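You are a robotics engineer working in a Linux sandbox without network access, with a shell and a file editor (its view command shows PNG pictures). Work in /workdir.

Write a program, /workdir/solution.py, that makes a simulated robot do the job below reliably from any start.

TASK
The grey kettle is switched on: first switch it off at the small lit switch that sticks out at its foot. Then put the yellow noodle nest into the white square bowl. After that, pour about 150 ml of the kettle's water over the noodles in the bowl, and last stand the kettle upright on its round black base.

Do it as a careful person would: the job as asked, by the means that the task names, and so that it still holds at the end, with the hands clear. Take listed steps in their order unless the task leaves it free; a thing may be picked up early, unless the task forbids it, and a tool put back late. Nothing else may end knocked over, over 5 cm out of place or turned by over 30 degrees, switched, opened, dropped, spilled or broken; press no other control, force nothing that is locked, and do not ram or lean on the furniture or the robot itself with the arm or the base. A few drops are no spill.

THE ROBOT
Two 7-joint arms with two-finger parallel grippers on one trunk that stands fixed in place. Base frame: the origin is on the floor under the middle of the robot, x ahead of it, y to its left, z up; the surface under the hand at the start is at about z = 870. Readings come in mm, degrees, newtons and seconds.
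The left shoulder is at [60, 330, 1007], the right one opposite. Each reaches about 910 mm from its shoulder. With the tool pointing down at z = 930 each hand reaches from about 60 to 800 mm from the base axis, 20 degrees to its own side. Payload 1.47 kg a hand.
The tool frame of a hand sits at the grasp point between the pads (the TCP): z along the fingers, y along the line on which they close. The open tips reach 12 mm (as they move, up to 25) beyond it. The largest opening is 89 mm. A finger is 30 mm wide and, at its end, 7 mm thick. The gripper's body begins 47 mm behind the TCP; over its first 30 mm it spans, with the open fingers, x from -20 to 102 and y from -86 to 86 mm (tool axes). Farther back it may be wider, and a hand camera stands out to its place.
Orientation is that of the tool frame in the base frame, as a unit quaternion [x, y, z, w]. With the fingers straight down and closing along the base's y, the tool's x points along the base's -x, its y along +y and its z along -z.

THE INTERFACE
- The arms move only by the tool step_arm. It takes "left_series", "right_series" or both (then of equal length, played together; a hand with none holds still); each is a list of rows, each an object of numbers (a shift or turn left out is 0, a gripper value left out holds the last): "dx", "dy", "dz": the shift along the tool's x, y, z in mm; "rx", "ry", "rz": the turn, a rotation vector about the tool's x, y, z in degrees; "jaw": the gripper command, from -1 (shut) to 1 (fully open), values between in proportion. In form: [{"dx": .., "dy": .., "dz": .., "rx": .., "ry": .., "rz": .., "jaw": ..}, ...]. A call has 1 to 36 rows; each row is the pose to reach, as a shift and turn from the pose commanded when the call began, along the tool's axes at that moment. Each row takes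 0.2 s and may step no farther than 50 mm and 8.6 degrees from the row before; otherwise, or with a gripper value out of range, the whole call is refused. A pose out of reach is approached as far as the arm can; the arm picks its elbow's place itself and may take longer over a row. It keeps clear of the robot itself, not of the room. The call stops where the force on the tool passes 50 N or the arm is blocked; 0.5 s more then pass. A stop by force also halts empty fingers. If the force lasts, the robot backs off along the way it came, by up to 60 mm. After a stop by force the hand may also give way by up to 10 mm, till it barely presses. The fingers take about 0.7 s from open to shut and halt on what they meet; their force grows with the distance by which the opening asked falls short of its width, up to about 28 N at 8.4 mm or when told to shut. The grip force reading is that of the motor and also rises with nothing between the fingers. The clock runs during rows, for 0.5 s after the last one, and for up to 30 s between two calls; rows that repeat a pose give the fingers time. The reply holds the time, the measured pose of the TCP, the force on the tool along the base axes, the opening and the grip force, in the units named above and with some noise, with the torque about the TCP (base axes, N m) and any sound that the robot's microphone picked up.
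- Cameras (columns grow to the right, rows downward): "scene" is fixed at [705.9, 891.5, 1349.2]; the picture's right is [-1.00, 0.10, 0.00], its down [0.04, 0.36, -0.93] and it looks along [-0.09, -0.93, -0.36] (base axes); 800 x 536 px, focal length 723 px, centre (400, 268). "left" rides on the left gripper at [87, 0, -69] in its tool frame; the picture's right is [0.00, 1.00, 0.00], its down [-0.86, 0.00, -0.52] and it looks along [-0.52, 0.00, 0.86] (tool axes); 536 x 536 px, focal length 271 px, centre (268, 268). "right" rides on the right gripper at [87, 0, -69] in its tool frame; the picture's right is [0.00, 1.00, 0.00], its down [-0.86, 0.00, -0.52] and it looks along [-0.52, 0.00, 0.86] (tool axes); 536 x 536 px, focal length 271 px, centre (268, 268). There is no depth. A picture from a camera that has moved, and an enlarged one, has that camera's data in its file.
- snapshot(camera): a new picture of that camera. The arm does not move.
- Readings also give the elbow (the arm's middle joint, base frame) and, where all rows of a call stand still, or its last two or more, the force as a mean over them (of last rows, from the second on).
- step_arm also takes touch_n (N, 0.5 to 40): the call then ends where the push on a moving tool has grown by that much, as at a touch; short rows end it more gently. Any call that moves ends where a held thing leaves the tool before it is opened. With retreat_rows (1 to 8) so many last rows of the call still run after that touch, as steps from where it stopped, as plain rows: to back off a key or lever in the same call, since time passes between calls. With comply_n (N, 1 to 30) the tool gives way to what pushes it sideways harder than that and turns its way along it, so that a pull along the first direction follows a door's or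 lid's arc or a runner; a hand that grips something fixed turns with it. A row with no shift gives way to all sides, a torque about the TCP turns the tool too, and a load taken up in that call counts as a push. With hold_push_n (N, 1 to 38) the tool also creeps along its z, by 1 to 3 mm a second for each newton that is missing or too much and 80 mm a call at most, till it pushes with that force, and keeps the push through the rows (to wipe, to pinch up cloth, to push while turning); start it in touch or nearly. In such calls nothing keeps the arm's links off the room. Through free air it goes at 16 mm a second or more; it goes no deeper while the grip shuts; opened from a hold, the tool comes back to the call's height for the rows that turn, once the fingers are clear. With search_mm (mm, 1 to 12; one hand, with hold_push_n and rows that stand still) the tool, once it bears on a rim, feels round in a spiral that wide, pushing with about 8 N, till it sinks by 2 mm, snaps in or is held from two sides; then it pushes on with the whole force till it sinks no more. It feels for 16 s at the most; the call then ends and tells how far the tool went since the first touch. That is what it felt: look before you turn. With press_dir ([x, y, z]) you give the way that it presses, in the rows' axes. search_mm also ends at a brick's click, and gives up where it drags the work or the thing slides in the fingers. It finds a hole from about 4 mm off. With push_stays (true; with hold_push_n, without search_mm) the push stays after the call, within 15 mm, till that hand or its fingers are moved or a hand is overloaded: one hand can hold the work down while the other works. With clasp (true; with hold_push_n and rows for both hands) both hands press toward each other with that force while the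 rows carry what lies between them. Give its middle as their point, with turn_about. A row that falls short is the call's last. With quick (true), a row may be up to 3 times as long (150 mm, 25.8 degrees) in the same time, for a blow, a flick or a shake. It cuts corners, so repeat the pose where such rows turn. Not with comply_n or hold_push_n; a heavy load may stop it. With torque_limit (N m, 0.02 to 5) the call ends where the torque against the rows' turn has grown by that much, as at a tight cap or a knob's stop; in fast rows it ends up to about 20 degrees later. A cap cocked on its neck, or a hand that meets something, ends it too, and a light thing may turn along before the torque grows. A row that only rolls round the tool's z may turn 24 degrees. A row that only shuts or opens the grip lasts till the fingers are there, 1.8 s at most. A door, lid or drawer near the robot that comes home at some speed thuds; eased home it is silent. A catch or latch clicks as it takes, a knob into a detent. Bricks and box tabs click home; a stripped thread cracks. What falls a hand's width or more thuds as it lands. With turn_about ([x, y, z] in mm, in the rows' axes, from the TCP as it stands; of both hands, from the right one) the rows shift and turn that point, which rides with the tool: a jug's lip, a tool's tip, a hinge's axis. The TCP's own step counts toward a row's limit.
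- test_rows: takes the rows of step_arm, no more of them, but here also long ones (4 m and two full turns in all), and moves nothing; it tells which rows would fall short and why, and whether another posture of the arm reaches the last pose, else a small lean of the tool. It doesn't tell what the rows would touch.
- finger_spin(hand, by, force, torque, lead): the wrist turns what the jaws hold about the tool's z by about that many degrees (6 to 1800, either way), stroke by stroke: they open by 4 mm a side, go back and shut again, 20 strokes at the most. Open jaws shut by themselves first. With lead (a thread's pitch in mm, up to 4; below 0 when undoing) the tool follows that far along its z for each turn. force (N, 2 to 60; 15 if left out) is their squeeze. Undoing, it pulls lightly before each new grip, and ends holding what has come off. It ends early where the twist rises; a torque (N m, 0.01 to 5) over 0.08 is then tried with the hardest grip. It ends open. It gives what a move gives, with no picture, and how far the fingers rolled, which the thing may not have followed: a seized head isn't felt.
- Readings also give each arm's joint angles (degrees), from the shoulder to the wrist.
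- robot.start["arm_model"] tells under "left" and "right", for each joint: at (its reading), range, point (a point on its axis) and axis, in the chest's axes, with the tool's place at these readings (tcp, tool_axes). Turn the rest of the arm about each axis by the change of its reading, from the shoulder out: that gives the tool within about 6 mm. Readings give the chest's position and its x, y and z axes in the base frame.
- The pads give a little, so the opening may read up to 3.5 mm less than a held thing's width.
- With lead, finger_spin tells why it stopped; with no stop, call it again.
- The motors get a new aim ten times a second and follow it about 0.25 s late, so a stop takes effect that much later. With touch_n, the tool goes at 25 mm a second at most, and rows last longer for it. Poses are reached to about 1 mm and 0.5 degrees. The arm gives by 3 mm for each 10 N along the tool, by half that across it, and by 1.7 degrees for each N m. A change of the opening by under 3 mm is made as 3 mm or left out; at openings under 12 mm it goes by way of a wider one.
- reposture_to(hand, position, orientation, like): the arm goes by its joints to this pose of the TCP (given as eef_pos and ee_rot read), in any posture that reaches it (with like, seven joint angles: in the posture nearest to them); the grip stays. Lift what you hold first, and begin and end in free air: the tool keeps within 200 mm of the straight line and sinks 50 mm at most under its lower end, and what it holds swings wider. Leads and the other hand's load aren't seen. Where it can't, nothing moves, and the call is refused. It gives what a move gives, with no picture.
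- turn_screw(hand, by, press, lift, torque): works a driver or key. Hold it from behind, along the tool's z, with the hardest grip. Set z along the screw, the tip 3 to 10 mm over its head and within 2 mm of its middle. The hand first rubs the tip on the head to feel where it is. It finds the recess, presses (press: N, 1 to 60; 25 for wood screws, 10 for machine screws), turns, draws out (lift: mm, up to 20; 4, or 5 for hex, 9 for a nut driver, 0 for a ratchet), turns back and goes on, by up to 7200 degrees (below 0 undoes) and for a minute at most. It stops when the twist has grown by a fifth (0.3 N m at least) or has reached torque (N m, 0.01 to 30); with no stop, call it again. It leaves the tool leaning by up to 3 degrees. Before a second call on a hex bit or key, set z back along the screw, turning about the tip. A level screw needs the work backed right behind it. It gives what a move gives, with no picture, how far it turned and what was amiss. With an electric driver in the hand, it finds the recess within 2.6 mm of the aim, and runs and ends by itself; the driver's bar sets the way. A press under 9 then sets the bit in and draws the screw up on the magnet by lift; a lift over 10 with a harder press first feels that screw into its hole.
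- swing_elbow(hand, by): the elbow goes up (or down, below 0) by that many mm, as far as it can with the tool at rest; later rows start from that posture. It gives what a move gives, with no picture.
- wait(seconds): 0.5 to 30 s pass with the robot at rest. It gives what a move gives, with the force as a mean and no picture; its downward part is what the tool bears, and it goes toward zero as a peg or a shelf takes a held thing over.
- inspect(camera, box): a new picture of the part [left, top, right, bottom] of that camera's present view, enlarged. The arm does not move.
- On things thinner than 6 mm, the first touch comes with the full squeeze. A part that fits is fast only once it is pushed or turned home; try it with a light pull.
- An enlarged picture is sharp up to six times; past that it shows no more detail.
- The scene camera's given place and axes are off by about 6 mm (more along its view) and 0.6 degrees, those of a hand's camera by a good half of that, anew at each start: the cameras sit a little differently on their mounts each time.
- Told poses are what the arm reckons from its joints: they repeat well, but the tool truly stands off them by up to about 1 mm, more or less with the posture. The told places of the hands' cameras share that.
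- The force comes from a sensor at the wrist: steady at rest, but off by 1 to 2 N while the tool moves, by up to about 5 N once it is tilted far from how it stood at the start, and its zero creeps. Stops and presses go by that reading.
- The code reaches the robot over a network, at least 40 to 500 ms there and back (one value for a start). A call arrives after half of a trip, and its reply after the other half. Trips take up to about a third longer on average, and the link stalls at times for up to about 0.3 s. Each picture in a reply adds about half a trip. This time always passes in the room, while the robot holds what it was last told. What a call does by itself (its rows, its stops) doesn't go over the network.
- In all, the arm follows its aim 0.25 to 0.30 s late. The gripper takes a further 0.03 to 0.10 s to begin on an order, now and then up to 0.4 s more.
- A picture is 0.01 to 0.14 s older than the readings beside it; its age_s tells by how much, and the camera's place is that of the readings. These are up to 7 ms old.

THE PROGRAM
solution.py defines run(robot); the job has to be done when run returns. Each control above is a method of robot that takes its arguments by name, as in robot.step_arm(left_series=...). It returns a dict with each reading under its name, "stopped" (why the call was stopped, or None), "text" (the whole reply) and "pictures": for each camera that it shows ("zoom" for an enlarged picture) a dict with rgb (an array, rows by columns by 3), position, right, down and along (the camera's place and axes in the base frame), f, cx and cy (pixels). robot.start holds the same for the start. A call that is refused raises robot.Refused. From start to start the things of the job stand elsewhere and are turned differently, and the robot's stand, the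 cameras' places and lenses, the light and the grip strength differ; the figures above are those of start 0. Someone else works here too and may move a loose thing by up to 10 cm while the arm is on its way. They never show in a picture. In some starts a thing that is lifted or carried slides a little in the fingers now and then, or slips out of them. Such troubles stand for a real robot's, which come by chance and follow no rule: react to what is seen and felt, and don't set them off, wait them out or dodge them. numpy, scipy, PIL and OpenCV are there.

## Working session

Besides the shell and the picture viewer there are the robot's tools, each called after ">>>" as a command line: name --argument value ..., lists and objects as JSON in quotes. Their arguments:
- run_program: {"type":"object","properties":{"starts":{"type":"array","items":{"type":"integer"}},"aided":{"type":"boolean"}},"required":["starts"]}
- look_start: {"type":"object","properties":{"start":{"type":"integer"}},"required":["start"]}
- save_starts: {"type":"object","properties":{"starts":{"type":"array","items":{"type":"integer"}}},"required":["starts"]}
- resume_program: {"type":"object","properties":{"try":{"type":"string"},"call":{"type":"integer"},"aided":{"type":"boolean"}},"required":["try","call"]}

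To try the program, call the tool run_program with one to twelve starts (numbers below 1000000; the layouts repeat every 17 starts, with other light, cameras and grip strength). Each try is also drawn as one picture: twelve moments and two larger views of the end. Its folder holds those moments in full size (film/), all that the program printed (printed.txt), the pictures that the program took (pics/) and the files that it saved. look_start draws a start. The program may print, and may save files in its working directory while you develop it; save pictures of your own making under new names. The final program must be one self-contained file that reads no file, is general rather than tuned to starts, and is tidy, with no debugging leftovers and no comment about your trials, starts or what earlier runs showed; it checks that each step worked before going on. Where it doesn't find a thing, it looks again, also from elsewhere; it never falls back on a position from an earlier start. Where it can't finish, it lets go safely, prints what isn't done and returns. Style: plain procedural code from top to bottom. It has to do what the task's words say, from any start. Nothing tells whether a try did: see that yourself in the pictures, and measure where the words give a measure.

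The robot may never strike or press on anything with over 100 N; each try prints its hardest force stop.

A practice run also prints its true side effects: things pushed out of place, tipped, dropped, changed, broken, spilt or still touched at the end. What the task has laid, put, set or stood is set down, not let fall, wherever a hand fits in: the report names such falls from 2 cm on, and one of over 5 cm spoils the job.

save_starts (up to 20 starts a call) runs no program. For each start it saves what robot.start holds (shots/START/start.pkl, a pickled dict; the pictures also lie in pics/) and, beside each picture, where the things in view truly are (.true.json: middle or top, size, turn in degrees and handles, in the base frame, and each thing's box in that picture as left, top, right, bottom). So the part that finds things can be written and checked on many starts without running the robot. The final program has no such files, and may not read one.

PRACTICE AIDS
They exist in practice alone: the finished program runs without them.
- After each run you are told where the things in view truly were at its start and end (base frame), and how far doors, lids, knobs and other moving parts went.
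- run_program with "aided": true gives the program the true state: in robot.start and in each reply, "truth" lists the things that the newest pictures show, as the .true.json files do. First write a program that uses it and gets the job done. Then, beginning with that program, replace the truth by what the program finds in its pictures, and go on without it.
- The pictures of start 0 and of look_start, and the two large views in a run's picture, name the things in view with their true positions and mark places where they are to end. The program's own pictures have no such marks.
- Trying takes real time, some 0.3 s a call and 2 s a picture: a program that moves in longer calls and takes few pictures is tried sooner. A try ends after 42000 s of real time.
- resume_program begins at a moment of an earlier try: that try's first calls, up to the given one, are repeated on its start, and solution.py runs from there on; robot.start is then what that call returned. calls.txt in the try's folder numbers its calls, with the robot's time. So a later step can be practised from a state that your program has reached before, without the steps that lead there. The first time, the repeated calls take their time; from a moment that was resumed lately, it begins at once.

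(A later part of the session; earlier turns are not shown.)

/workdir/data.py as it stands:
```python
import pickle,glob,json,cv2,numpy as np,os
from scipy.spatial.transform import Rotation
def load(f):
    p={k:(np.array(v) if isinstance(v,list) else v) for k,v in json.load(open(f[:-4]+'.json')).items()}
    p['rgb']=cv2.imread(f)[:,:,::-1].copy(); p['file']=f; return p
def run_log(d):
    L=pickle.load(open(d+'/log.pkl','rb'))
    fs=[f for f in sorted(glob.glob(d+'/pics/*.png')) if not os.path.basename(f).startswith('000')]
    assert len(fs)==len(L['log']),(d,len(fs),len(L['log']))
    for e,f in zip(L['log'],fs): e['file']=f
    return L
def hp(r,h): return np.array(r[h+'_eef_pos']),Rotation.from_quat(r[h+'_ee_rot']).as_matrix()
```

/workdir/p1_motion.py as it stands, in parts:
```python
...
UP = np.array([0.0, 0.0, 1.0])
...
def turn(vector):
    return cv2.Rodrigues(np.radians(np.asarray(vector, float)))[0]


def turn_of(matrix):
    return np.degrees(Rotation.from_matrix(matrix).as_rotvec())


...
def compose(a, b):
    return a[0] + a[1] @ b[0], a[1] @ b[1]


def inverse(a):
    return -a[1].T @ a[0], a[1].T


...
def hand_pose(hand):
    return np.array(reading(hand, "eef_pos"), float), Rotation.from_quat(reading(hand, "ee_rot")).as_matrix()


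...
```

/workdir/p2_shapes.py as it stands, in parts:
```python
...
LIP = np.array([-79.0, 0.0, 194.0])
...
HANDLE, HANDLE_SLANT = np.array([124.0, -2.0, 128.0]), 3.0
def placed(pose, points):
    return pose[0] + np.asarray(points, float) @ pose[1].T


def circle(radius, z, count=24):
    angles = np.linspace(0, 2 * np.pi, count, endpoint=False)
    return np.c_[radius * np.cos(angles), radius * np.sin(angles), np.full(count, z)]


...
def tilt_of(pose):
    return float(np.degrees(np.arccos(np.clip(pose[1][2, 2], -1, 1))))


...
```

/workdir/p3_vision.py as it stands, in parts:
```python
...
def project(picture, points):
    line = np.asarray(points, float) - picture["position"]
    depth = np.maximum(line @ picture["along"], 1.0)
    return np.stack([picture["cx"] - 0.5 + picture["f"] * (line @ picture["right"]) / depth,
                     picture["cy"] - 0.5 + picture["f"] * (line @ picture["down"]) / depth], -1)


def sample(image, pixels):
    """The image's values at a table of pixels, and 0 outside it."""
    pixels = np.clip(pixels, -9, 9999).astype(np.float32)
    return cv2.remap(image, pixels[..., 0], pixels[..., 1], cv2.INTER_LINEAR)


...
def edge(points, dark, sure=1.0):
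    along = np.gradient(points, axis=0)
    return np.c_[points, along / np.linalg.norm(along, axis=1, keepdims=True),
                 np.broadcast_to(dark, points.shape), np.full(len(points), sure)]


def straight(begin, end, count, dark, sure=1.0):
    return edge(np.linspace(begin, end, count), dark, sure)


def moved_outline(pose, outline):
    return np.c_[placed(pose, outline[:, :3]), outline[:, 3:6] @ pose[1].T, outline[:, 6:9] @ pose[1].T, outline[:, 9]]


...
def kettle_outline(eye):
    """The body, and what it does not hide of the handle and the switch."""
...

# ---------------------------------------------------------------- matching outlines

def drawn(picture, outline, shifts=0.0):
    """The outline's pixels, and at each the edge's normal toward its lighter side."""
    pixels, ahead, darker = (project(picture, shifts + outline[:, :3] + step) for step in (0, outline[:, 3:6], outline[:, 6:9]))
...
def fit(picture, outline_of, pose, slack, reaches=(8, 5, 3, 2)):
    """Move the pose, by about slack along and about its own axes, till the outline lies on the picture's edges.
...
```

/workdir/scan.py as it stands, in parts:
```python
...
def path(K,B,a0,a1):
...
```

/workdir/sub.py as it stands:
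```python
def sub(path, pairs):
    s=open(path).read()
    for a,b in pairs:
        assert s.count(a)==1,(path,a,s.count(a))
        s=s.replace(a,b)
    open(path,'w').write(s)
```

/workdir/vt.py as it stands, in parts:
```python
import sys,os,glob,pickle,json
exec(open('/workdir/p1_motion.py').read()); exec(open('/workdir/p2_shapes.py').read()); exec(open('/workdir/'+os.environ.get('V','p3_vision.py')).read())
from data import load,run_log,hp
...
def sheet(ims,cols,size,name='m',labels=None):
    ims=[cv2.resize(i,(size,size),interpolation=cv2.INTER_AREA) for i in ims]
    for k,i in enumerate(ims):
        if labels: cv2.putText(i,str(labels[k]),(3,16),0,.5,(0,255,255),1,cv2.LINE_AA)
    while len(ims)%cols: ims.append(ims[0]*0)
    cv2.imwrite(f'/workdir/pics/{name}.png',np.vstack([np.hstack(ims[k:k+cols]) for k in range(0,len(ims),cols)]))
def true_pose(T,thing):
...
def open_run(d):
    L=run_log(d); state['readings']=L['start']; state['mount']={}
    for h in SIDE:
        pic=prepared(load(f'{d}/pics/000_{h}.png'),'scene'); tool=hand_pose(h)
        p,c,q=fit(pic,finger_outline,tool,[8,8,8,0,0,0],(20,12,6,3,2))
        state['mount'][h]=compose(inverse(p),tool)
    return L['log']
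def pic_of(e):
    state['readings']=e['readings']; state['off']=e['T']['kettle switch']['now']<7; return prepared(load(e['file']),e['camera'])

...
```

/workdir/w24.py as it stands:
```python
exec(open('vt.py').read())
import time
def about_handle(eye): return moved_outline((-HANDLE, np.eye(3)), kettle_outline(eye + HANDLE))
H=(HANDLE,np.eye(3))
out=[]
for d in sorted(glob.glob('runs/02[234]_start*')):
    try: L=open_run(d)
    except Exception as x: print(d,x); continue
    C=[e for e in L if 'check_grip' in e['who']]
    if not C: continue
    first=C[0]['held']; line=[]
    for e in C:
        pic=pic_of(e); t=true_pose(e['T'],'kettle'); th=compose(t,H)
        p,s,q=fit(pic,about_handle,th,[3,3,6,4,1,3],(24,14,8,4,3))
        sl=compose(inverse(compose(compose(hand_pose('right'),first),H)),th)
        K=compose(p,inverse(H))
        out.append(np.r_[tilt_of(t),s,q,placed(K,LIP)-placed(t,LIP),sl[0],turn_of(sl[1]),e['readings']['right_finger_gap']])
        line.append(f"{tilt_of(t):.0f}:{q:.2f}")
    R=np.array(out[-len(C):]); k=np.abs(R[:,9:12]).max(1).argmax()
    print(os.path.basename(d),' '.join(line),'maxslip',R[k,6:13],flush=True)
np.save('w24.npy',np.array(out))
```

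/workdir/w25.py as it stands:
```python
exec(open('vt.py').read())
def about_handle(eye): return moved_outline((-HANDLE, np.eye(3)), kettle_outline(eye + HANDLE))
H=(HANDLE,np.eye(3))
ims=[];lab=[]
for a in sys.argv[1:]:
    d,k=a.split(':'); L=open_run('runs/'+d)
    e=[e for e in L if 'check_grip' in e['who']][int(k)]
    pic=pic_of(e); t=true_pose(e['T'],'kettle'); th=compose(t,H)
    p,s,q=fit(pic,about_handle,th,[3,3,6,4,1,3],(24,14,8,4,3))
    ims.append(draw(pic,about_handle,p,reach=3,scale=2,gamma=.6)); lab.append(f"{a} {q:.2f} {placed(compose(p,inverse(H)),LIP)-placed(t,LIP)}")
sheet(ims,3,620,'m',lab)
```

View /workdir/pics/m.png

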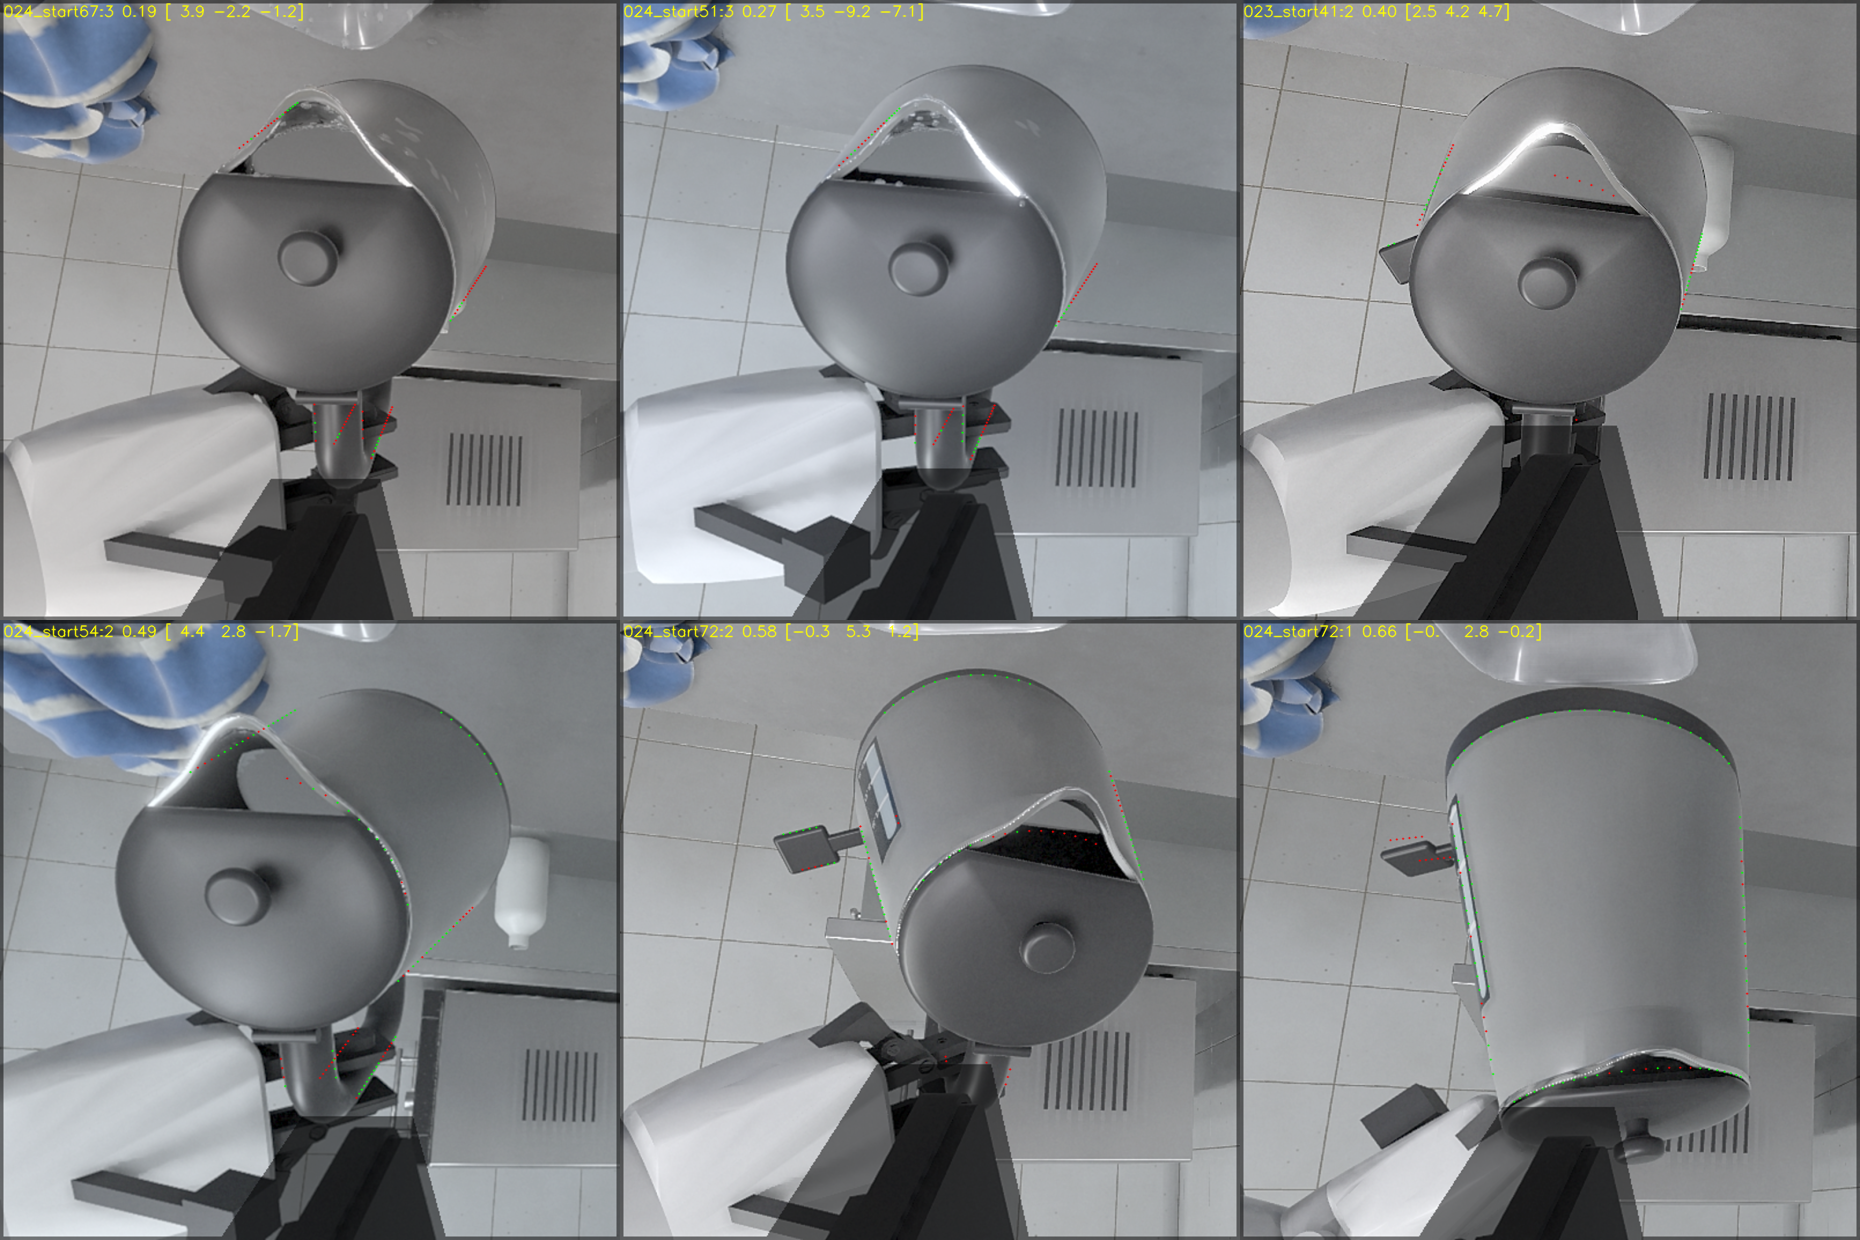

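```bash
cd /workdir && cat > w26.py <<'EOF'
exec(open('vt.py').read())
ims=[];lab=[]
Z=float(sys.argv[1])
for a in sys.argv[2:]:
    d,k=a.split(':'); L=open_run('runs/'+d)
    e=[e for e in L if 'check_grip' in e['who']][int(k)]
    pic=pic_of(e); t=true_pose(e['T'],'kettle')
    g=(np.arange(800)-399.5)/4
    X,Y=np.meshgrid(g,g,indexing='ij')
    P=placed(t,np.stack([X,Y,np.full_like(X,Z)],-1))
    im=(255*(sample(pic['rgb'],project(pic,P))[:,:,::-1]/255)**.6).astype(np.uint8).copy()
    for v in range(-80,81,20):
        for w in range(-80,81,20): cv2.circle(im,(400+4*w,400+4*v),2,(0,0,255),-1)
    cv2.circle(im,(400,400),240,(0,255,0),1)
    ims.append(im); lab.append(f"{a} eye {placed(inverse(t),pic['position']).round()}")
sheet(ims,3,640,'m',lab)
EOF
python3 w26.py 195 024_start67:3 024_start51:3 023_start41:3 024_start54:3 024_start72:2 023_start44:3
```

```text
(no output)
```

View /workdir/pics/m.png

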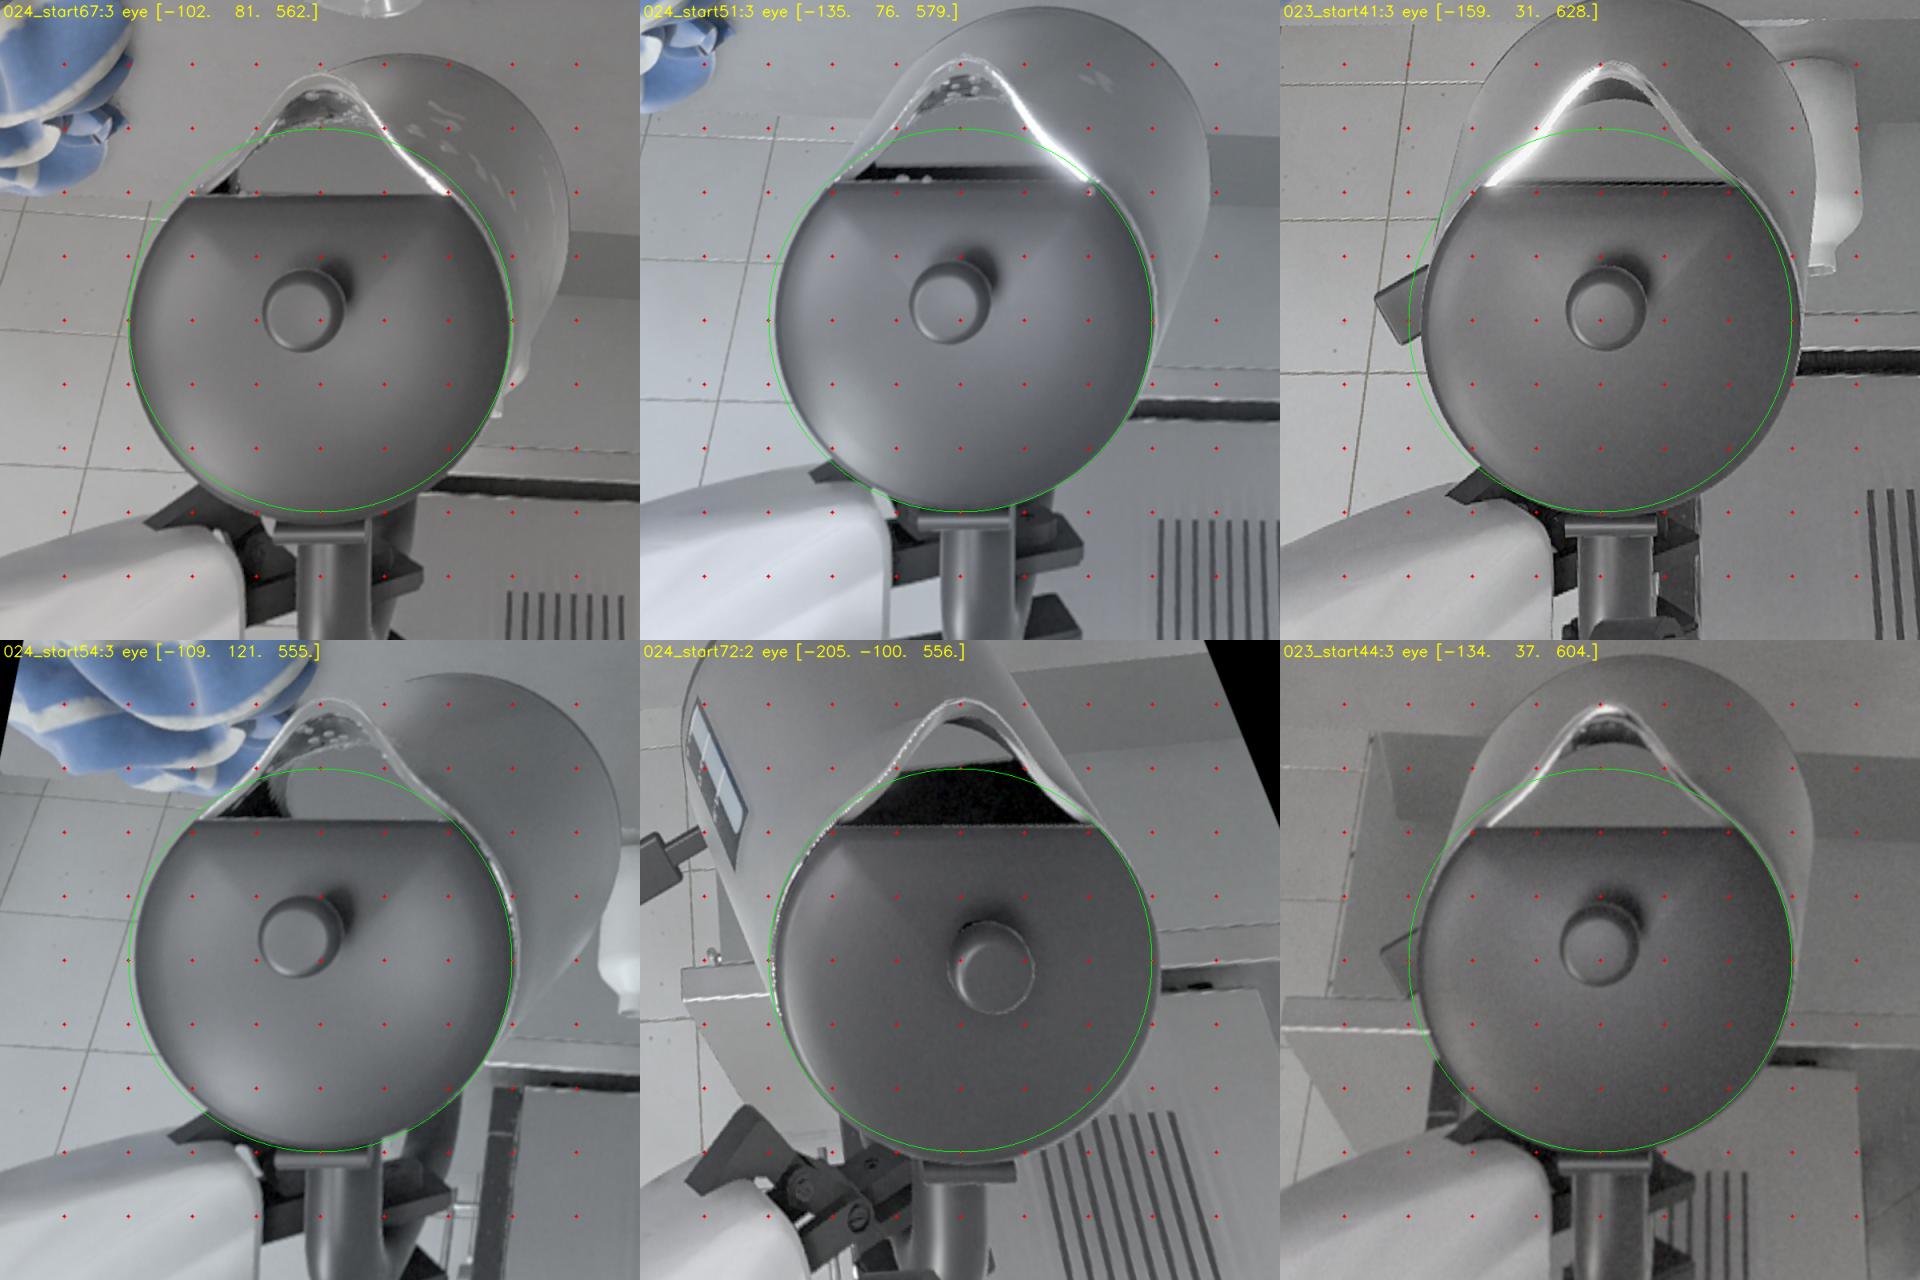

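```bash
cd /workdir && cp p3_vision.py bak/p3_c2.py && cp p4_task.py bak/p4_c2.py && python3 - <<'EOF'
from sub import sub
sub('p3_vision.py',[('''

# ---------------------------------------------------------------- matching outlines
''','''

def top_outline(eye):
    """The kettle from above: the lid with its straight edge, the spout, and the near side of the foot."""
    out = circle(1, 0, 72)
    across = np.linspace(-36, 36, 25)
    spout = np.c_[-np.interp(np.abs(across), [0, 8, 16, 23, 32, 41], [80, 77, 70, 60, 50, 43]), across, np.full(25, 195)]
    return np.vstack([edge(out * 59 + UP * 197, -out, 0.5)[out[:, 0] > -0.66],
                      straight([-42, -34, 197], [-42, 34, 197], 14, [1, 0, 0], 0), edge(spout, [1, 0, 0], 0),
                      edge(out * 78.5 + UP * 18, out, 0)[out @ eye > 0.6 * np.hypot(eye[0], eye[1])]])


def held_outline(eye):
    """The kettle from the side or from above, in a frame at its handle."""
    eye = eye + HANDLE
    outline = top_outline(eye) if eye[2] - 200 > 0.8 * np.hypot(eye[0], eye[1]) else kettle_outline(eye)
    return moved_outline((-HANDLE, np.eye(3)), outline)


# ---------------------------------------------------------------- matching outlines
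''')])
EOF
sed -i 's/^def about_handle.*/about_handle=held_outline/' w24.py w25.py && python3 w24.py | cut -c1-90 && python3 w25.py 024_start67:3 024_start51:3 023_start41:2 024_start54:2 024_start72:2 024_start51:2 && python3 -c "
import numpy as np
np.set_printoptions(precision=1,suppress=True)
R=np.load('w24.npy')
for m in (R[:,0]>40,R[:,0]<40): print(R[m,3:6].mean(0),R[m,3:6].std(0),np.abs(R[m,3:6]).max(0))"
```

```text
022_start17 1:0.66 3:0.71 51:0.73 50:0.76 2:0.61 0:0.64 0:0.68 maxslip [-0.8  2.  -1.1 -0.
022_start18 1:0.69 3:0.80 51:0.81 54:0.76 0:0.66 1:0.70 1:0.68 maxslip [ 1.   2.7 -2.2 -0.
022_start21 1:0.70 1:0.83 54:0.75 54:0.80 1:0.66 0:0.69 1:0.73 maxslip [  5.4   2.7 -15.  
022_start22 0:0.64 1:0.80 54:0.73 53:0.71 3:0.69 1:0.65 0:0.62 maxslip [ 1.4  0.6 -5.   1.
022_start23 1:0.62 0:0.76 52:0.78 57:0.81 3:0.72 0:0.65 1:0.65 maxslip [-0.8  1.1 -1.6 -0.
022_start24 0:0.63 0:0.76 54:0.64 52:0.65 1:0.62 1:0.65 1:0.66 maxslip [ 1.8 -1.1 -0.8  0.
022_start27 0:0.69 1:0.76 55:0.73 59:0.89 2:0.69 1:0.72 1:0.70 maxslip [ 1.4 -0.9 -4.1 -1.
022_start31 1:0.67 1:0.86 54:0.73 53:0.81 2:0.64 1:0.63 1:0.70 maxslip [ 0.   1.2 -2.1 -0.
022_start32 0:0.60 1:0.71 52:0.65 55:0.65 2:0.64 1:0.56 0:0.56 maxslip [ 2.  -0.7 -1.5  0.
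022_start33 1:0.62 1:0.74 54:0.74 53:0.75 2:0.66 1:0.66 0:0.64 maxslip [ 3.2 -1.3 -7.5  0.
022_start46 1:0.59 0:0.65 54:0.65 52:0.65 2:0.67 0:0.63 1:0.63 1:0.63 maxslip [  3.   -0.4
023_start34 5:0.62 4:0.66 46:0.77 54:0.78 5:0.67 1:0.70 1:0.69 maxslip [ 2.9 -1.5 -7.2 -2.
023_start35 5:0.63 2:0.76 47:0.70 55:0.79 7:0.68 1:0.69 1:0.66 maxslip [ 2.8  1.4 -5.9 -2.
023_start36 1:0.69 1:0.82 53:0.68 55:0.79 1:0.65 1:0.68 1:0.70 maxslip [ 1.4 -0.1 -2.   2.
023_start39 1:0.65 3:0.74 51:0.77 54:0.63 3:0.63 1:0.70 1:0.67 maxslip [  2.9  -1.2 -10.7 
023_start41 1:0.72 1:0.68 53:0.72 55:0.77 1:0.68 0:0.71 1:0.72 maxslip [ 0.3 -2.6 -1.   0.
023_start44 1:0.69 0:0.74 53:0.72 55:0.72 2:0.58 1:0.65 0:0.62 maxslip [ 1.1 -3.4 -1.7 -0.
023_start47 2:0.66 3:0.82 50:0.77 55:0.79 0:0.67 1:0.65 0:0.68 maxslip [  2.8   0.4 -13.1 
023_start48 1:0.68 2:0.75 51:0.78 55:0.81 1:0.79 0:0.68 2:0.68 maxslip [  1.7   2.7 -17.3 
023_start49 2:0.56 3:0.77 48:0.69 55:0.73 7:0.65 2:0.65 0:0.61 0:0.61 1:0.63 maxslip [  4.
023_start50 0:0.65 1:0.83 52:0.77 55:0.71 1:0.66 1:0.70 1:0.69 maxslip [-0.2 -0.2 -1.7 -0.
023_start55 3:0.62 2:0.64 49:0.70 55:0.84 4:0.62 1:0.66 0:0.64 maxslip [ 0.5 -7.8 -3.9 -0.
023_start59 1:0.56 4:0.77 50:0.62 55:0.64 5:0.63 1:0.61 1:0.58 maxslip [ 1.3  0.7 -5.  -2.
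024_start51 6:0.65 3:0.78 45:0.74 54:0.74 3:0.58 1:0.67 1:0.66 1:0.68 maxslip [ 2.9 -5.1 -
024_start52 6:0.60 4:0.74 46:0.72 54:0.79 1:0.64 0:0.64 0:0.66 maxslip [ 2.6 -4.3 -3.3 -0.
024_start54 1:0.68 2:0.84 52:0.73 55:0.76 1:0.67 0:0.72 1:0.72 maxslip [  2.   -1.7 -11.1 
024_start57 0:0.66 1:0.79 53:0.77 54:0.76 1:0.69 0:0.65 0:0.68 maxslip [ 0.2  1.2 -4.4 -0.
024_start58 0:0.71 1:0.80 54:0.74 55:0.73 1:0.62 0:0.72 0:0.70 maxslip [ 2.8  0.6 -1.8  0.
024_start60 2:0.67 3:0.71 0:0.69 0:0.65 maxslip [ 2.6  2.  -1.7 -1.5 -6.3  2.8 27.3]
024_start62 3:0.66 4:0.80 48:0.66 54:0.75 1:0.68 0:0.69 0:0.65 maxslip [ 0.5 -0.9 -2.7 -1.
024_start64 6:0.63 1:0.86 48:0.80 54:0.83 0:0.74 0:0.63 0:0.72 maxslip [ 3.8 -0.8 -9.  -3.
024_start65 1:0.67 1:0.65 53:0.84 55:0.79 1:0.64 1:0.70 1:0.70 maxslip [ 0.6  0.6 -1.4  0.
024_start67 1:0.69 0:0.77 53:0.81 55:0.83 3:0.68 1:0.70 1:0.71 1:0.71 maxslip [  2.8  -0.8
024_start72 2:0.70 12:0.66 45:0.72 55:0.88 10:0.62 13:0.61 7:0.65 2:0.66 5:0.67 maxslip [ 
024_start76 2:0.60 3:0.76 49:0.66 55:0.62 1:0.61 1:0.64 1:0.62 maxslip [ 1.3  1.3 -1.9 -0.
[2.9 1.8 0.5] [2.1 2.1 1.7] [7.7 8.5 4.7]
[ 1.1  2.  -1.1] [1.9 1.6 1.6] [8.9 7.4 6.2]
```

View /workdir/pics/m.png

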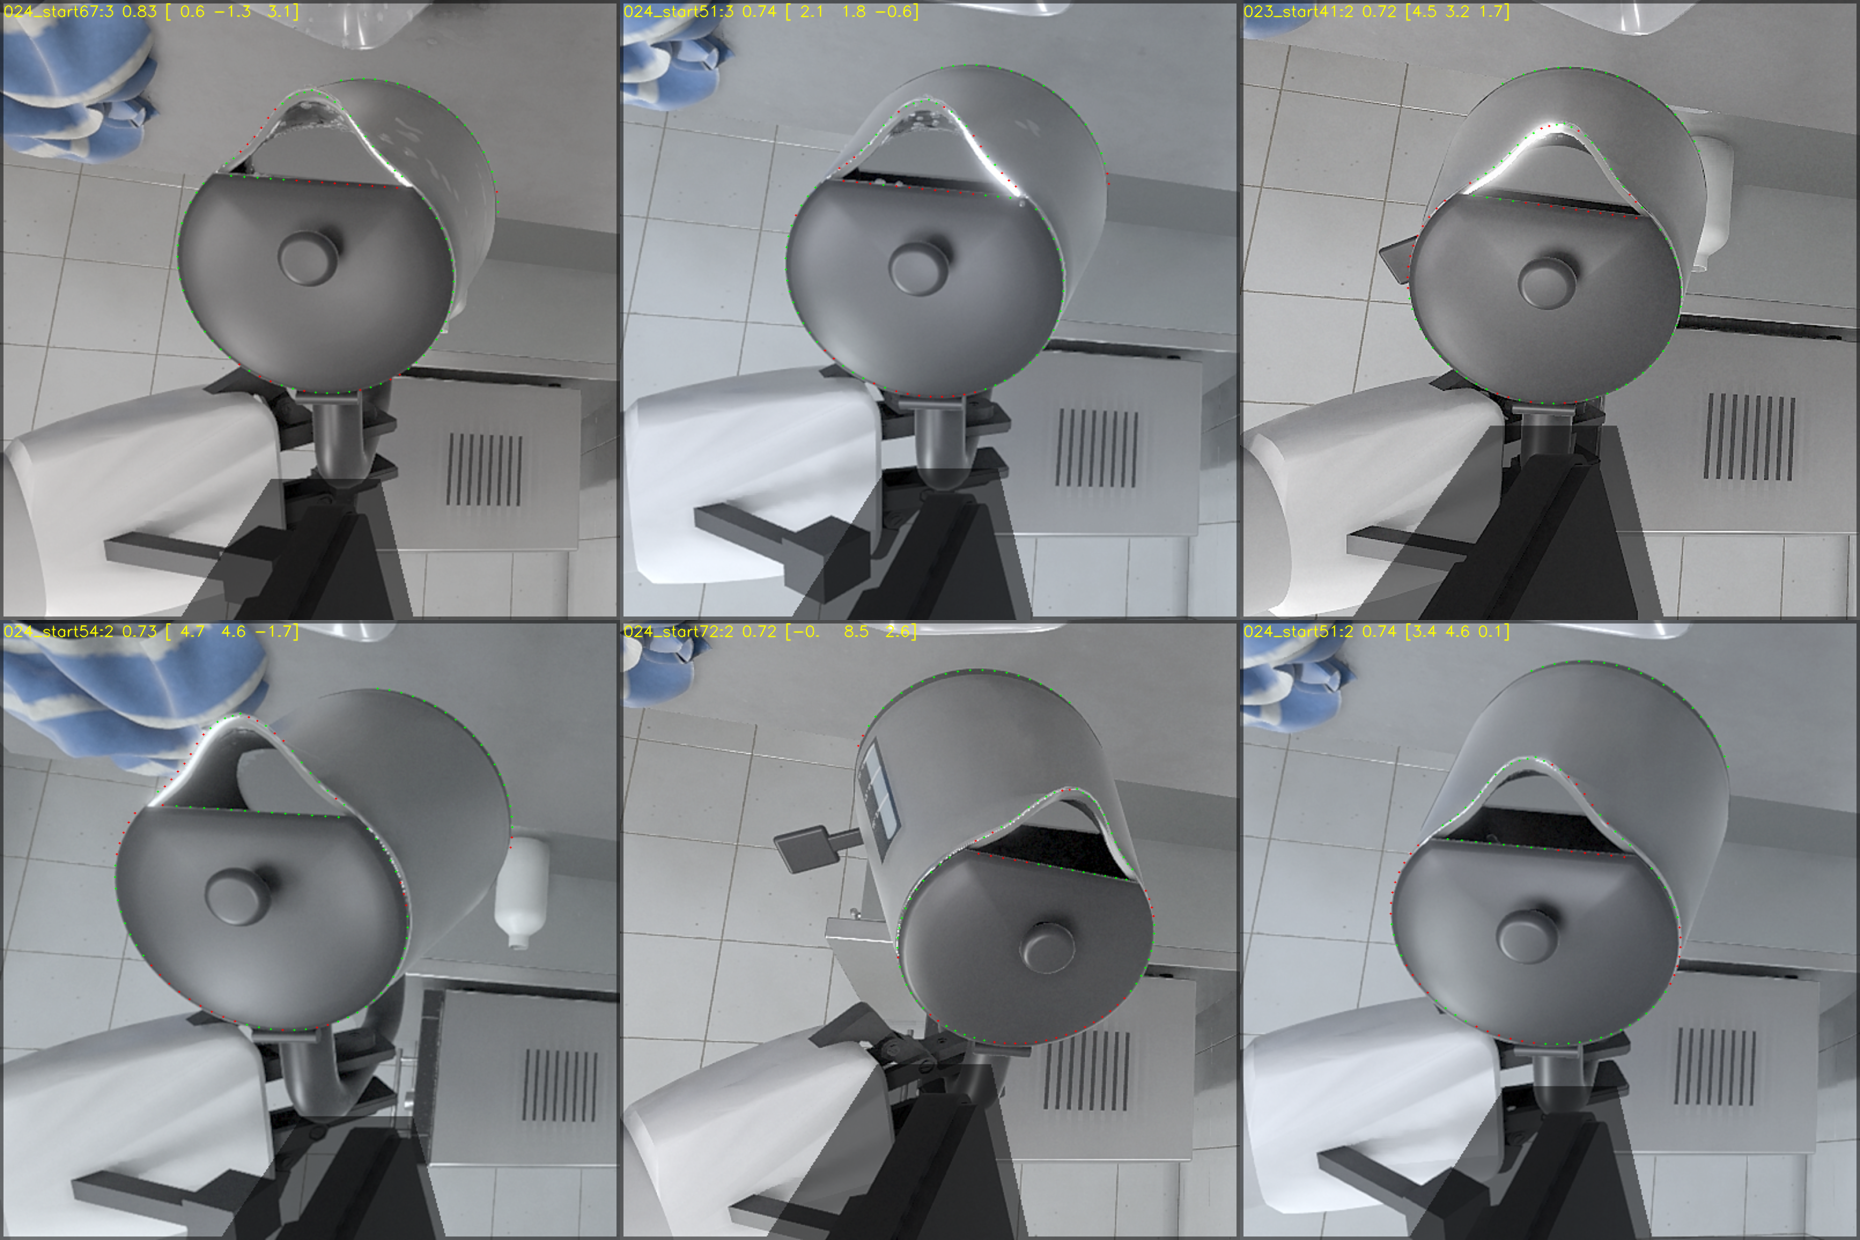

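```bash
cd /workdir && cat > w27.py <<'EOF'
exec(open('vt.py').read())
import time
H=(HANDLE,np.eye(3))
SLIPS=sorted([(-UP*down,turn([roll,0,spin])) for down in (0,12) for roll in (0,-6,-12,-18,6,12) for spin in (0,-6,6,-12,12,-18,18)],key=lambda s:np.linalg.norm(s[0])/2+np.linalg.norm(turn_of(s[1])))
def est(pic,handle,slack):
    best=(handle,0,0); n=0
    for slip in SLIPS:
        f=fit(pic,held_outline,compose(handle,slip),slack,(24,14,8,4,3)); n+=1
        if f[2]>best[2]+0.02: best=f
        if n>=5 and best[2]>0.55: break
    return best,n
rng=np.random.default_rng(0)
mode=sys.argv[1]; slack=eval(sys.argv[2]); R=[]
for d in sorted(glob.glob('runs/02[234]_start*')):
    L=open_run(d)
    C=[e for e in L if 'check_grip' in e['who']]
    if not C: continue
    grip=compose(C[0]['held'],H); gap0=22.8
    for e in C:
        pic=pic_of(e); t=true_pose(e['T'],'kettle'); hand=hand_pose('right'); gap=e['readings']['right_finger_gap']
        if mode=='real':
            guess=compose(compose(hand,grip),(np.zeros(3),turn([0,1.5*(gap0-gap),0])))
        else:
            guess=compose(compose(t,H),inverse((np.array([rng.normal()*2,rng.normal()*2,rng.uniform(-18,2)]),turn([rng.uniform(-16,8),rng.normal(),rng.uniform(-18,18)]))))
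        t0=time.time(); (p,s,q),n=est(pic,guess,slack)
        grip=compose(inverse(hand),p); gap0=gap
        K=compose(p,inverse(H))
        R.append(np.r_[tilt_of(t),q,n,placed(K,LIP)-placed(t,LIP),K[0]-t[0],turn_of(t[1].T@K[1]),time.time()-t0])
        if q<0.5 or np.abs(R[-1][3:9]).max()>10: print(os.path.basename(d),R[-1],round(q,2))
R=np.array(R); T=R[R[:,0]>40]; U=R[R[:,0]<40]
print(mode,slack,'tilted lip',T[:,3:6].mean(0),T[:,3:6].std(0),'max',np.abs(T[:,3:6]).max(0),'rot',T[:,9:12].mean(0),T[:,9:12].std(0),'\n upright foot',U[:,6:9].mean(0),U[:,6:9].std(0),'max',np.abs(U[:,6:9]).max(0),'rot',U[:,9:12].mean(0),U[:,9:12].std(0),np.abs(U[:,9:12]).max(0),'n',R[:,2].mean(),R[:,2].max(),'t',R[:,-1].max())
EOF
(python3 w27.py real "[2,3,6,4,0,3]"; python3 w27.py real "[2,3,6,4,1,3]") > o1.txt & python3 w27.py syn "[2,3,6,4,1,3]" > o2.txt; wait; cat o1.txt o2.txt
```

```text
024_start72 [12.2  0.6 15.   1.1  3.6  4.6 -0.6 10.3  1.  -0.5  2.1  0.   0.2] 0.63
024_start72 [45.2  0.6 70.  -2.8  6.1  7.2 -0.  10.6 -3.8 -0.8  3.3  3.4  0.5] 0.57
024_start72 [12.5  0.5 84.   5.5 -1.4 -1.3 -2.7  7.7 -1.8 -2.6  2.  -0.8  0.9] 0.48
real [2, 3, 6, 4, 0, 3] tilted lip [2.7 2.  0.1] [2.3 2.3 2.1] max [9.7 8.1 7.2] rot [ 0.1 -0.4 -0.5] [0.6 0.6 1. ] 
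 upright foot [-0.   1.3 -0.7] [1.9 2.  1.6] max [ 4.6 10.3  5.8] rot [-0.3 -0.3 -0.1] [0.5 0.5 0.8] [2.6 2.6 5.8] n 6.301204819277109 84.0 t 0.9381558895111084
real [2, 3, 6, 4, 1, 3] tilted lip [3.2 2.  0.6] [1.9 2.1 1.7] max [7.5 8.1 4.8] rot [-0.1  0.1 -1. ] [0.4 0.4 0.8] 
 upright foot [ 0.   1.3 -0.6] [1.9 1.8 1.7] max [4.7 6.8 6.6] rot [-0.2 -0.3 -0.2] [0.5 0.4 0.5] [1.5 1.4 2.2] n 5.040160642570281 15.0 t 0.14471173286437988
022_start23 [ 0.4  0.8  5.  11.1  1.8  1.1  2.9  0.3  1.7 -0.8 -0.3 -4.   0.1] 0.8
022_start33 [53.2  0.6 20.   9.3  2.2 -2.6 12.3  0.9  4.8  2.  -2.1 -2.8  0.1] 0.59
022_start46 [ 53.6   0.6   7.    3.   -0.3  -1.5 -12.4  -1.7   8.6  -5.2  -2.6   1.2   0.1] 0.64
023_start41 [54.6  0.6  5.   6.7  5.5  1.7 15.5  5.2  3.   3.6 -0.3 -2.4  0. ] 0.59
024_start54 [54.7  0.6 19.   2.9 10.7  2.2  3.4 10.3  4.   0.4 -0.5 -0.6  0.1] 0.56
syn [2, 3, 6, 4, 1, 3] tilted lip [3.5 2.4 1. ] [3.  2.9 2.2] max [ 9.5 10.7  6.5] rot [ 0.  -0.1 -1.2] [1.  0.9 1.3] 
 upright foot [ 0.   1.1 -0.8] [1.8 1.8 2. ] max [5.6 5.9 7.1] rot [-0.2 -0.3 -0.2] [0.6 0.7 0.8] [2.8 2.4 4. ] n 12.775100401606426 62.0 t 0.5289642810821533
```

```bash
cd /workdir && for d in runs/02[234]_start*; do echo -n "$(basename $d) "; grep "weigh<take" $d/dev.txt | head -1 | grep -o "F=\[[^]]*\]" | tr '\n' ' '; echo; done | awk '{print $1,$NF}' | tr '\n' ' '; echo; for d in runs/024_start*; do echo "== $(basename $d) $(grep VARIANT $d/dev.txt)"; grep WATER $d/dev.txt | awk '{printf "%s %s %s/%s s=%s n=%s F=%s | ", $2,$4,$6,$7,$9,$11,$NF}'; echo; done
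```

```text
022_start17 -11.8] 022_start18 -12.9] 022_start19 022_start19 022_start21 -11.7] 022_start22 -13.1] 022_start23 -12.9] 022_start24 -12.8] 022_start27 -13.6] 022_start31 -12.8] 022_start32 -12.6] 022_start33 -11.1] 022_start46 -12.3] 023_start34 -13.4] 023_start35 ] 023_start36 -13.1] 023_start39 -12.7] 023_start41 -12.6] 023_start44 -15.4] 023_start47 -12.3] 023_start48 -12.9] 023_start49 -12.2] 023_start50 -12.5] 023_start55 -10.9] 023_start59 ] 024_start51 -14.6] 024_start52 -12.2] 024_start54 -12.5] 024_start57 -12.8] 024_start58 -15.4] 024_start60 ] 024_start62 -12.9] 024_start64 -12.1] 024_start65 -13.9] 024_start67 -13.6] 024_start72 -13.2] 024_start76 -12.7] 
== 024_start51 VARIANT ('S', 15, 15)
pre 147.3 68.6/67.1 s=0 n=889.0 F=-14.5 | step 149.5 71.3/70.0 s=0 n=889.0 F=-14.6 | step 151.7 74.5/73.0 s=0 n=889.0 F=-14.5 | step 154.6 77.5/76.0 s=165 n=889.0 F=-14.5 | step 156.9 80.5/79.0 s=41 n=892.0 F=-14.6 | hold 158.9 80.5/78.9 s=111 n=893.0 F=-14.1 | hold 161.0 80.5/78.9 s=70 n=896.0 F=-13.8 | back 164.7 55.7/53.7 s=93 n=898.0 F=-13.5 | calm 164.7 54.9/53.7 s=89 n=897.0 F=-13.5 | calm 175.5 0.5/1.3 s=114 n=898.0 F=-13.6 | 
== 024_start52 VARIANT ('F', 15, 15)
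pre 142.1 68.3/67.9 s=0 n=889.0 F=-12.0 | ramp 146.2 80.7/79.9 s=68 n=890.0 F=-11.0 | hold 148.0 80.9/79.9 s=86 n=896.0 F=-10.6 | hold 149.8 80.9/79.9 s=105 n=899.0 F=-10.4 | hold 151.6 80.9/79.9 s=121 n=900.0 F=-10.5 | back 155.3 55.4/54.5 s=129 n=901.0 F=-10.1 | calm 155.3 55.4/54.2 s=123 n=902.0 F=-10.1 | calm 166.0 0.2/0.4 s=146 n=902.0 F=-10.2 | 
== 024_start54 VARIANT ('S', -5, 15)
pre 124.9 68.1/67.4 s=0 n=889.0 F=-12.3 | step 126.4 71.6/70.9 s=0 n=889.0 F=-12.5 | step 127.9 74.6/73.9 s=0 n=889.0 F=-12.6 | step 129.4 77.6/76.7 s=0 n=889.0 F=-12.4 | step 130.8 80.6/79.8 s=34 n=889.0 F=-11.8 | hold 132.1 80.5/79.8 s=48 n=894.0 F=-11.5 | hold 133.4 80.5/79.8 s=86 n=896.0 F=-11.2 | back 136.5 55.4/54.8 s=107 n=899.0 F=-11.1 | calm 136.5 55.3/54.5 s=107 n=899.0 F=-11.1 | calm 146.3 0.2/0.2 s=107 n=899.0 F=-10.9 | 
== 024_start57 VARIANT ('S', 15, 32)
pre 169.4 68.7/67.9 s=0 n=889.0 F=-12.5 | step 171.3 71.5/70.7 s=0 n=889.0 F=-12.9 | step 173.2 74.3/73.5 s=0 n=889.0 F=-13.1 | step 175.1 77.4/77.0 s=0 n=889.0 F=-12.6 | step 177.3 80.8/79.7 s=42 n=890.0 F=-12.2 | hold 179.0 80.8/79.7 s=45 n=896.0 F=-11.9 | hold 180.7 80.8/79.8 s=89 n=899.0 F=-11.7 | back 184.1 55.2/54.3 s=146 n=898.0 F=-12.1 | calm 184.1 55.2/54.3 s=143 n=899.0 F=-12.1 | calm 194.7 0.4/0.8 s=132 n=900.0 F=-11.2 | 
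== 024_start58 VARIANT ('F', 15, 32)
pre 144.7 68.3/67.9 s=0 n=889.0 F=-16.3 | ramp 147.5 80.6/79.9 s=0 n=893.0 F=-15.5 | hold 148.8 80.9/80.1 s=82 n=892.0 F=-15.2 | hold 150.2 80.8/80.3 s=104 n=897.0 F=-15.0 | hold 151.5 80.9/80.2 s=125 n=899.0 F=-14.8 | back 154.5 55.2/54.6 s=146 n=899.0 F=-14.6 | calm 154.5 55.2/54.1 s=143 n=900.0 F=-14.6 | calm 163.5 0.1/0.7 s=143 n=900.0 F=-13.9 | 
== 024_start60 

== 024_start62 VARIANT ('S', 15, -5)
pre 126.2 68.3/67.9 s=0 n=889.0 F=-12.6 | step 128.4 71.5/71.0 s=0 n=889.0 F=-12.5 | step 130.0 74.7/73.8 s=0 n=889.0 F=-11.8 | step 131.4 77.2/76.5 s=0 n=902.0 F=-12.4 | step 132.7 80.7/80.0 s=34 n=891.0 F=-11.5 | hold 134.0 80.7/80.0 s=47 n=894.0 F=-11.6 | hold 135.2 80.7/80.0 s=79 n=896.0 F=-11.5 | back 138.2 55.2/54.3 s=125 n=897.0 F=-11.6 | calm 138.2 55.2/54.5 s=125 n=898.0 F=-11.6 | calm 147.6 0.1/0.7 s=118 n=898.0 F=-11.8 | 
== 024_start64 VARIANT ('F', 15, -5)
pre 126.7 68.3/67.5 s=0 n=889.0 F=-13.6 | ramp 130.0 80.3/79.3 s=0 n=891.0 F=-13.5 | hold 131.7 80.7/79.5 s=57 n=894.0 F=-13.1 | hold 133.4 80.5/79.5 s=61 n=898.0 F=-12.7 | hold 135.1 80.5/79.7 s=129 n=899.0 F=-12.6 | back 138.4 55.6/54.6 s=129 n=900.0 F=-12.1 | calm 138.4 55.6/54.3 s=118 n=900.0 F=-12.1 | calm 149.1 0.2/0.4 s=136 n=900.0 F=-12.1 | 
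== 024_start65 VARIANT ('S', -5, -5)
pre 125.0 68.2/68.0 s=0 n=889.0 F=-13.4 | step 126.5 71.6/71.0 s=0 n=889.0 F=-14.0 | step 128.9 74.7/74.0 s=0 n=889.0 F=-14.3 | step 130.6 77.4/76.8 s=0 n=889.0 F=-13.9 | step 132.1 80.6/80.0 s=46 n=889.0 F=-13.7 | hold 133.4 80.4/79.9 s=39 n=896.0 F=-13.3 | hold 134.8 80.4/79.9 s=75 n=897.0 F=-13.5 | back 137.9 55.7/55.0 s=143 n=898.0 F=-12.5 | calm 137.9 55.7/54.8 s=134 n=899.0 F=-12.5 | calm 147.9 0.0/0.4 s=136 n=899.0 F=-12.6 | 
== 024_start67 VARIANT ('F', -5, -5)
pre 132.8 68.7/68.2 s=0 n=889.0 F=-14.2 | ramp 136.0 80.2/79.2 s=0 n=889.0 F=-13.8 | hold 137.5 80.2/79.4 s=70 n=889.0 F=-13.3 | hold 139.1 80.2/79.5 s=93 n=895.0 F=-13.1 | hold 140.6 80.2/79.5 s=118 n=897.0 F=-13.1 | back 143.9 55.6/55.1 s=100 n=899.0 F=-12.5 | calm 143.9 55.6/54.5 s=104 n=898.0 F=-12.5 | calm 154.2 0.4/3.4 s=121 n=899.0 F=-12.2 | 
== 024_start72 VARIANT ('F', -5, 15)
pre 119.2 67.9/68.1 s=0 n=889.0 F=-13.4 | ramp 122.1 80.7/79.8 s=0 n=889.0 F=-12.5 | hold 123.3 80.7/79.8 s=71 n=889.0 F=-12.3 | hold 124.6 80.7/79.9 s=57 n=894.0 F=-12.1 | hold 125.9 80.7/79.8 s=68 n=895.0 F=-11.9 | back 129.1 55.3/55.0 s=118 n=896.0 F=-12.3 | calm 129.1 55.3/55.3 s=107 n=896.0 F=-12.3 | calm 138.7 0.1/9.7 s=None n=896.0 F=-12.3 | 
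== 024_start76 VARIANT ('S', -5, 32)
pre 133.7 68.6/67.9 s=0 n=889.0 F=-13.0 | step 136.0 71.5/71.0 s=0 n=889.0 F=-13.1 | step 137.5 74.6/74.0 s=0 n=889.0 F=-13.0 | step 139.0 77.8/76.9 s=0 n=895.0 F=-12.6 | step 140.4 80.1/79.2 s=0 n=895.0 F=-12.7 | hold 141.8 80.2/79.5 s=71 n=892.0 F=-12.2 | hold 143.1 80.1/79.4 s=0 n=896.0 F=-12.2 | back 146.2 55.6/54.6 s=0 n=897.0 F=-12.4 | calm 146.2 55.6/54.5 s=0 n=897.0 F=-12.4 | calm 155.1 0.3/0.3 s=111 n=897.0 F=-11.8 | 
```

```bash
cd /workdir && cat runs/024_start51/printed.txt | head -20; cat vol.py | head -40; ls runs | sed 's/_.*//' | uniq -c | tr '\n' ' '
```

```text
Done.
cpu 14.7
import numpy as np
g=np.mgrid[-80:80:2.,-80:80:2.,4:196:2.].reshape(3,-1).T+1
r=76-(g[:,2]-10)*(76-58)/184
g=g[np.hypot(g[:,0],g[:,1])<r]
for t in range(50,92,4):
    s,c=np.sin(np.radians(t)),np.cos(np.radians(t))
    print(t,[int(((g[:,0]-lx)*s+(g[:,2]-194)*c<0).sum()*8/1000) for lx in (-77,-58)])
      1 002       1 003       1 004       1 005       1 006       1 007       1 008       1 009       1 010       1 011       1 012       6 013       4 014       1 015       2 016       1 017       1 018       1 019       3 020       5 021      12 022      12 023      12 024 
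```

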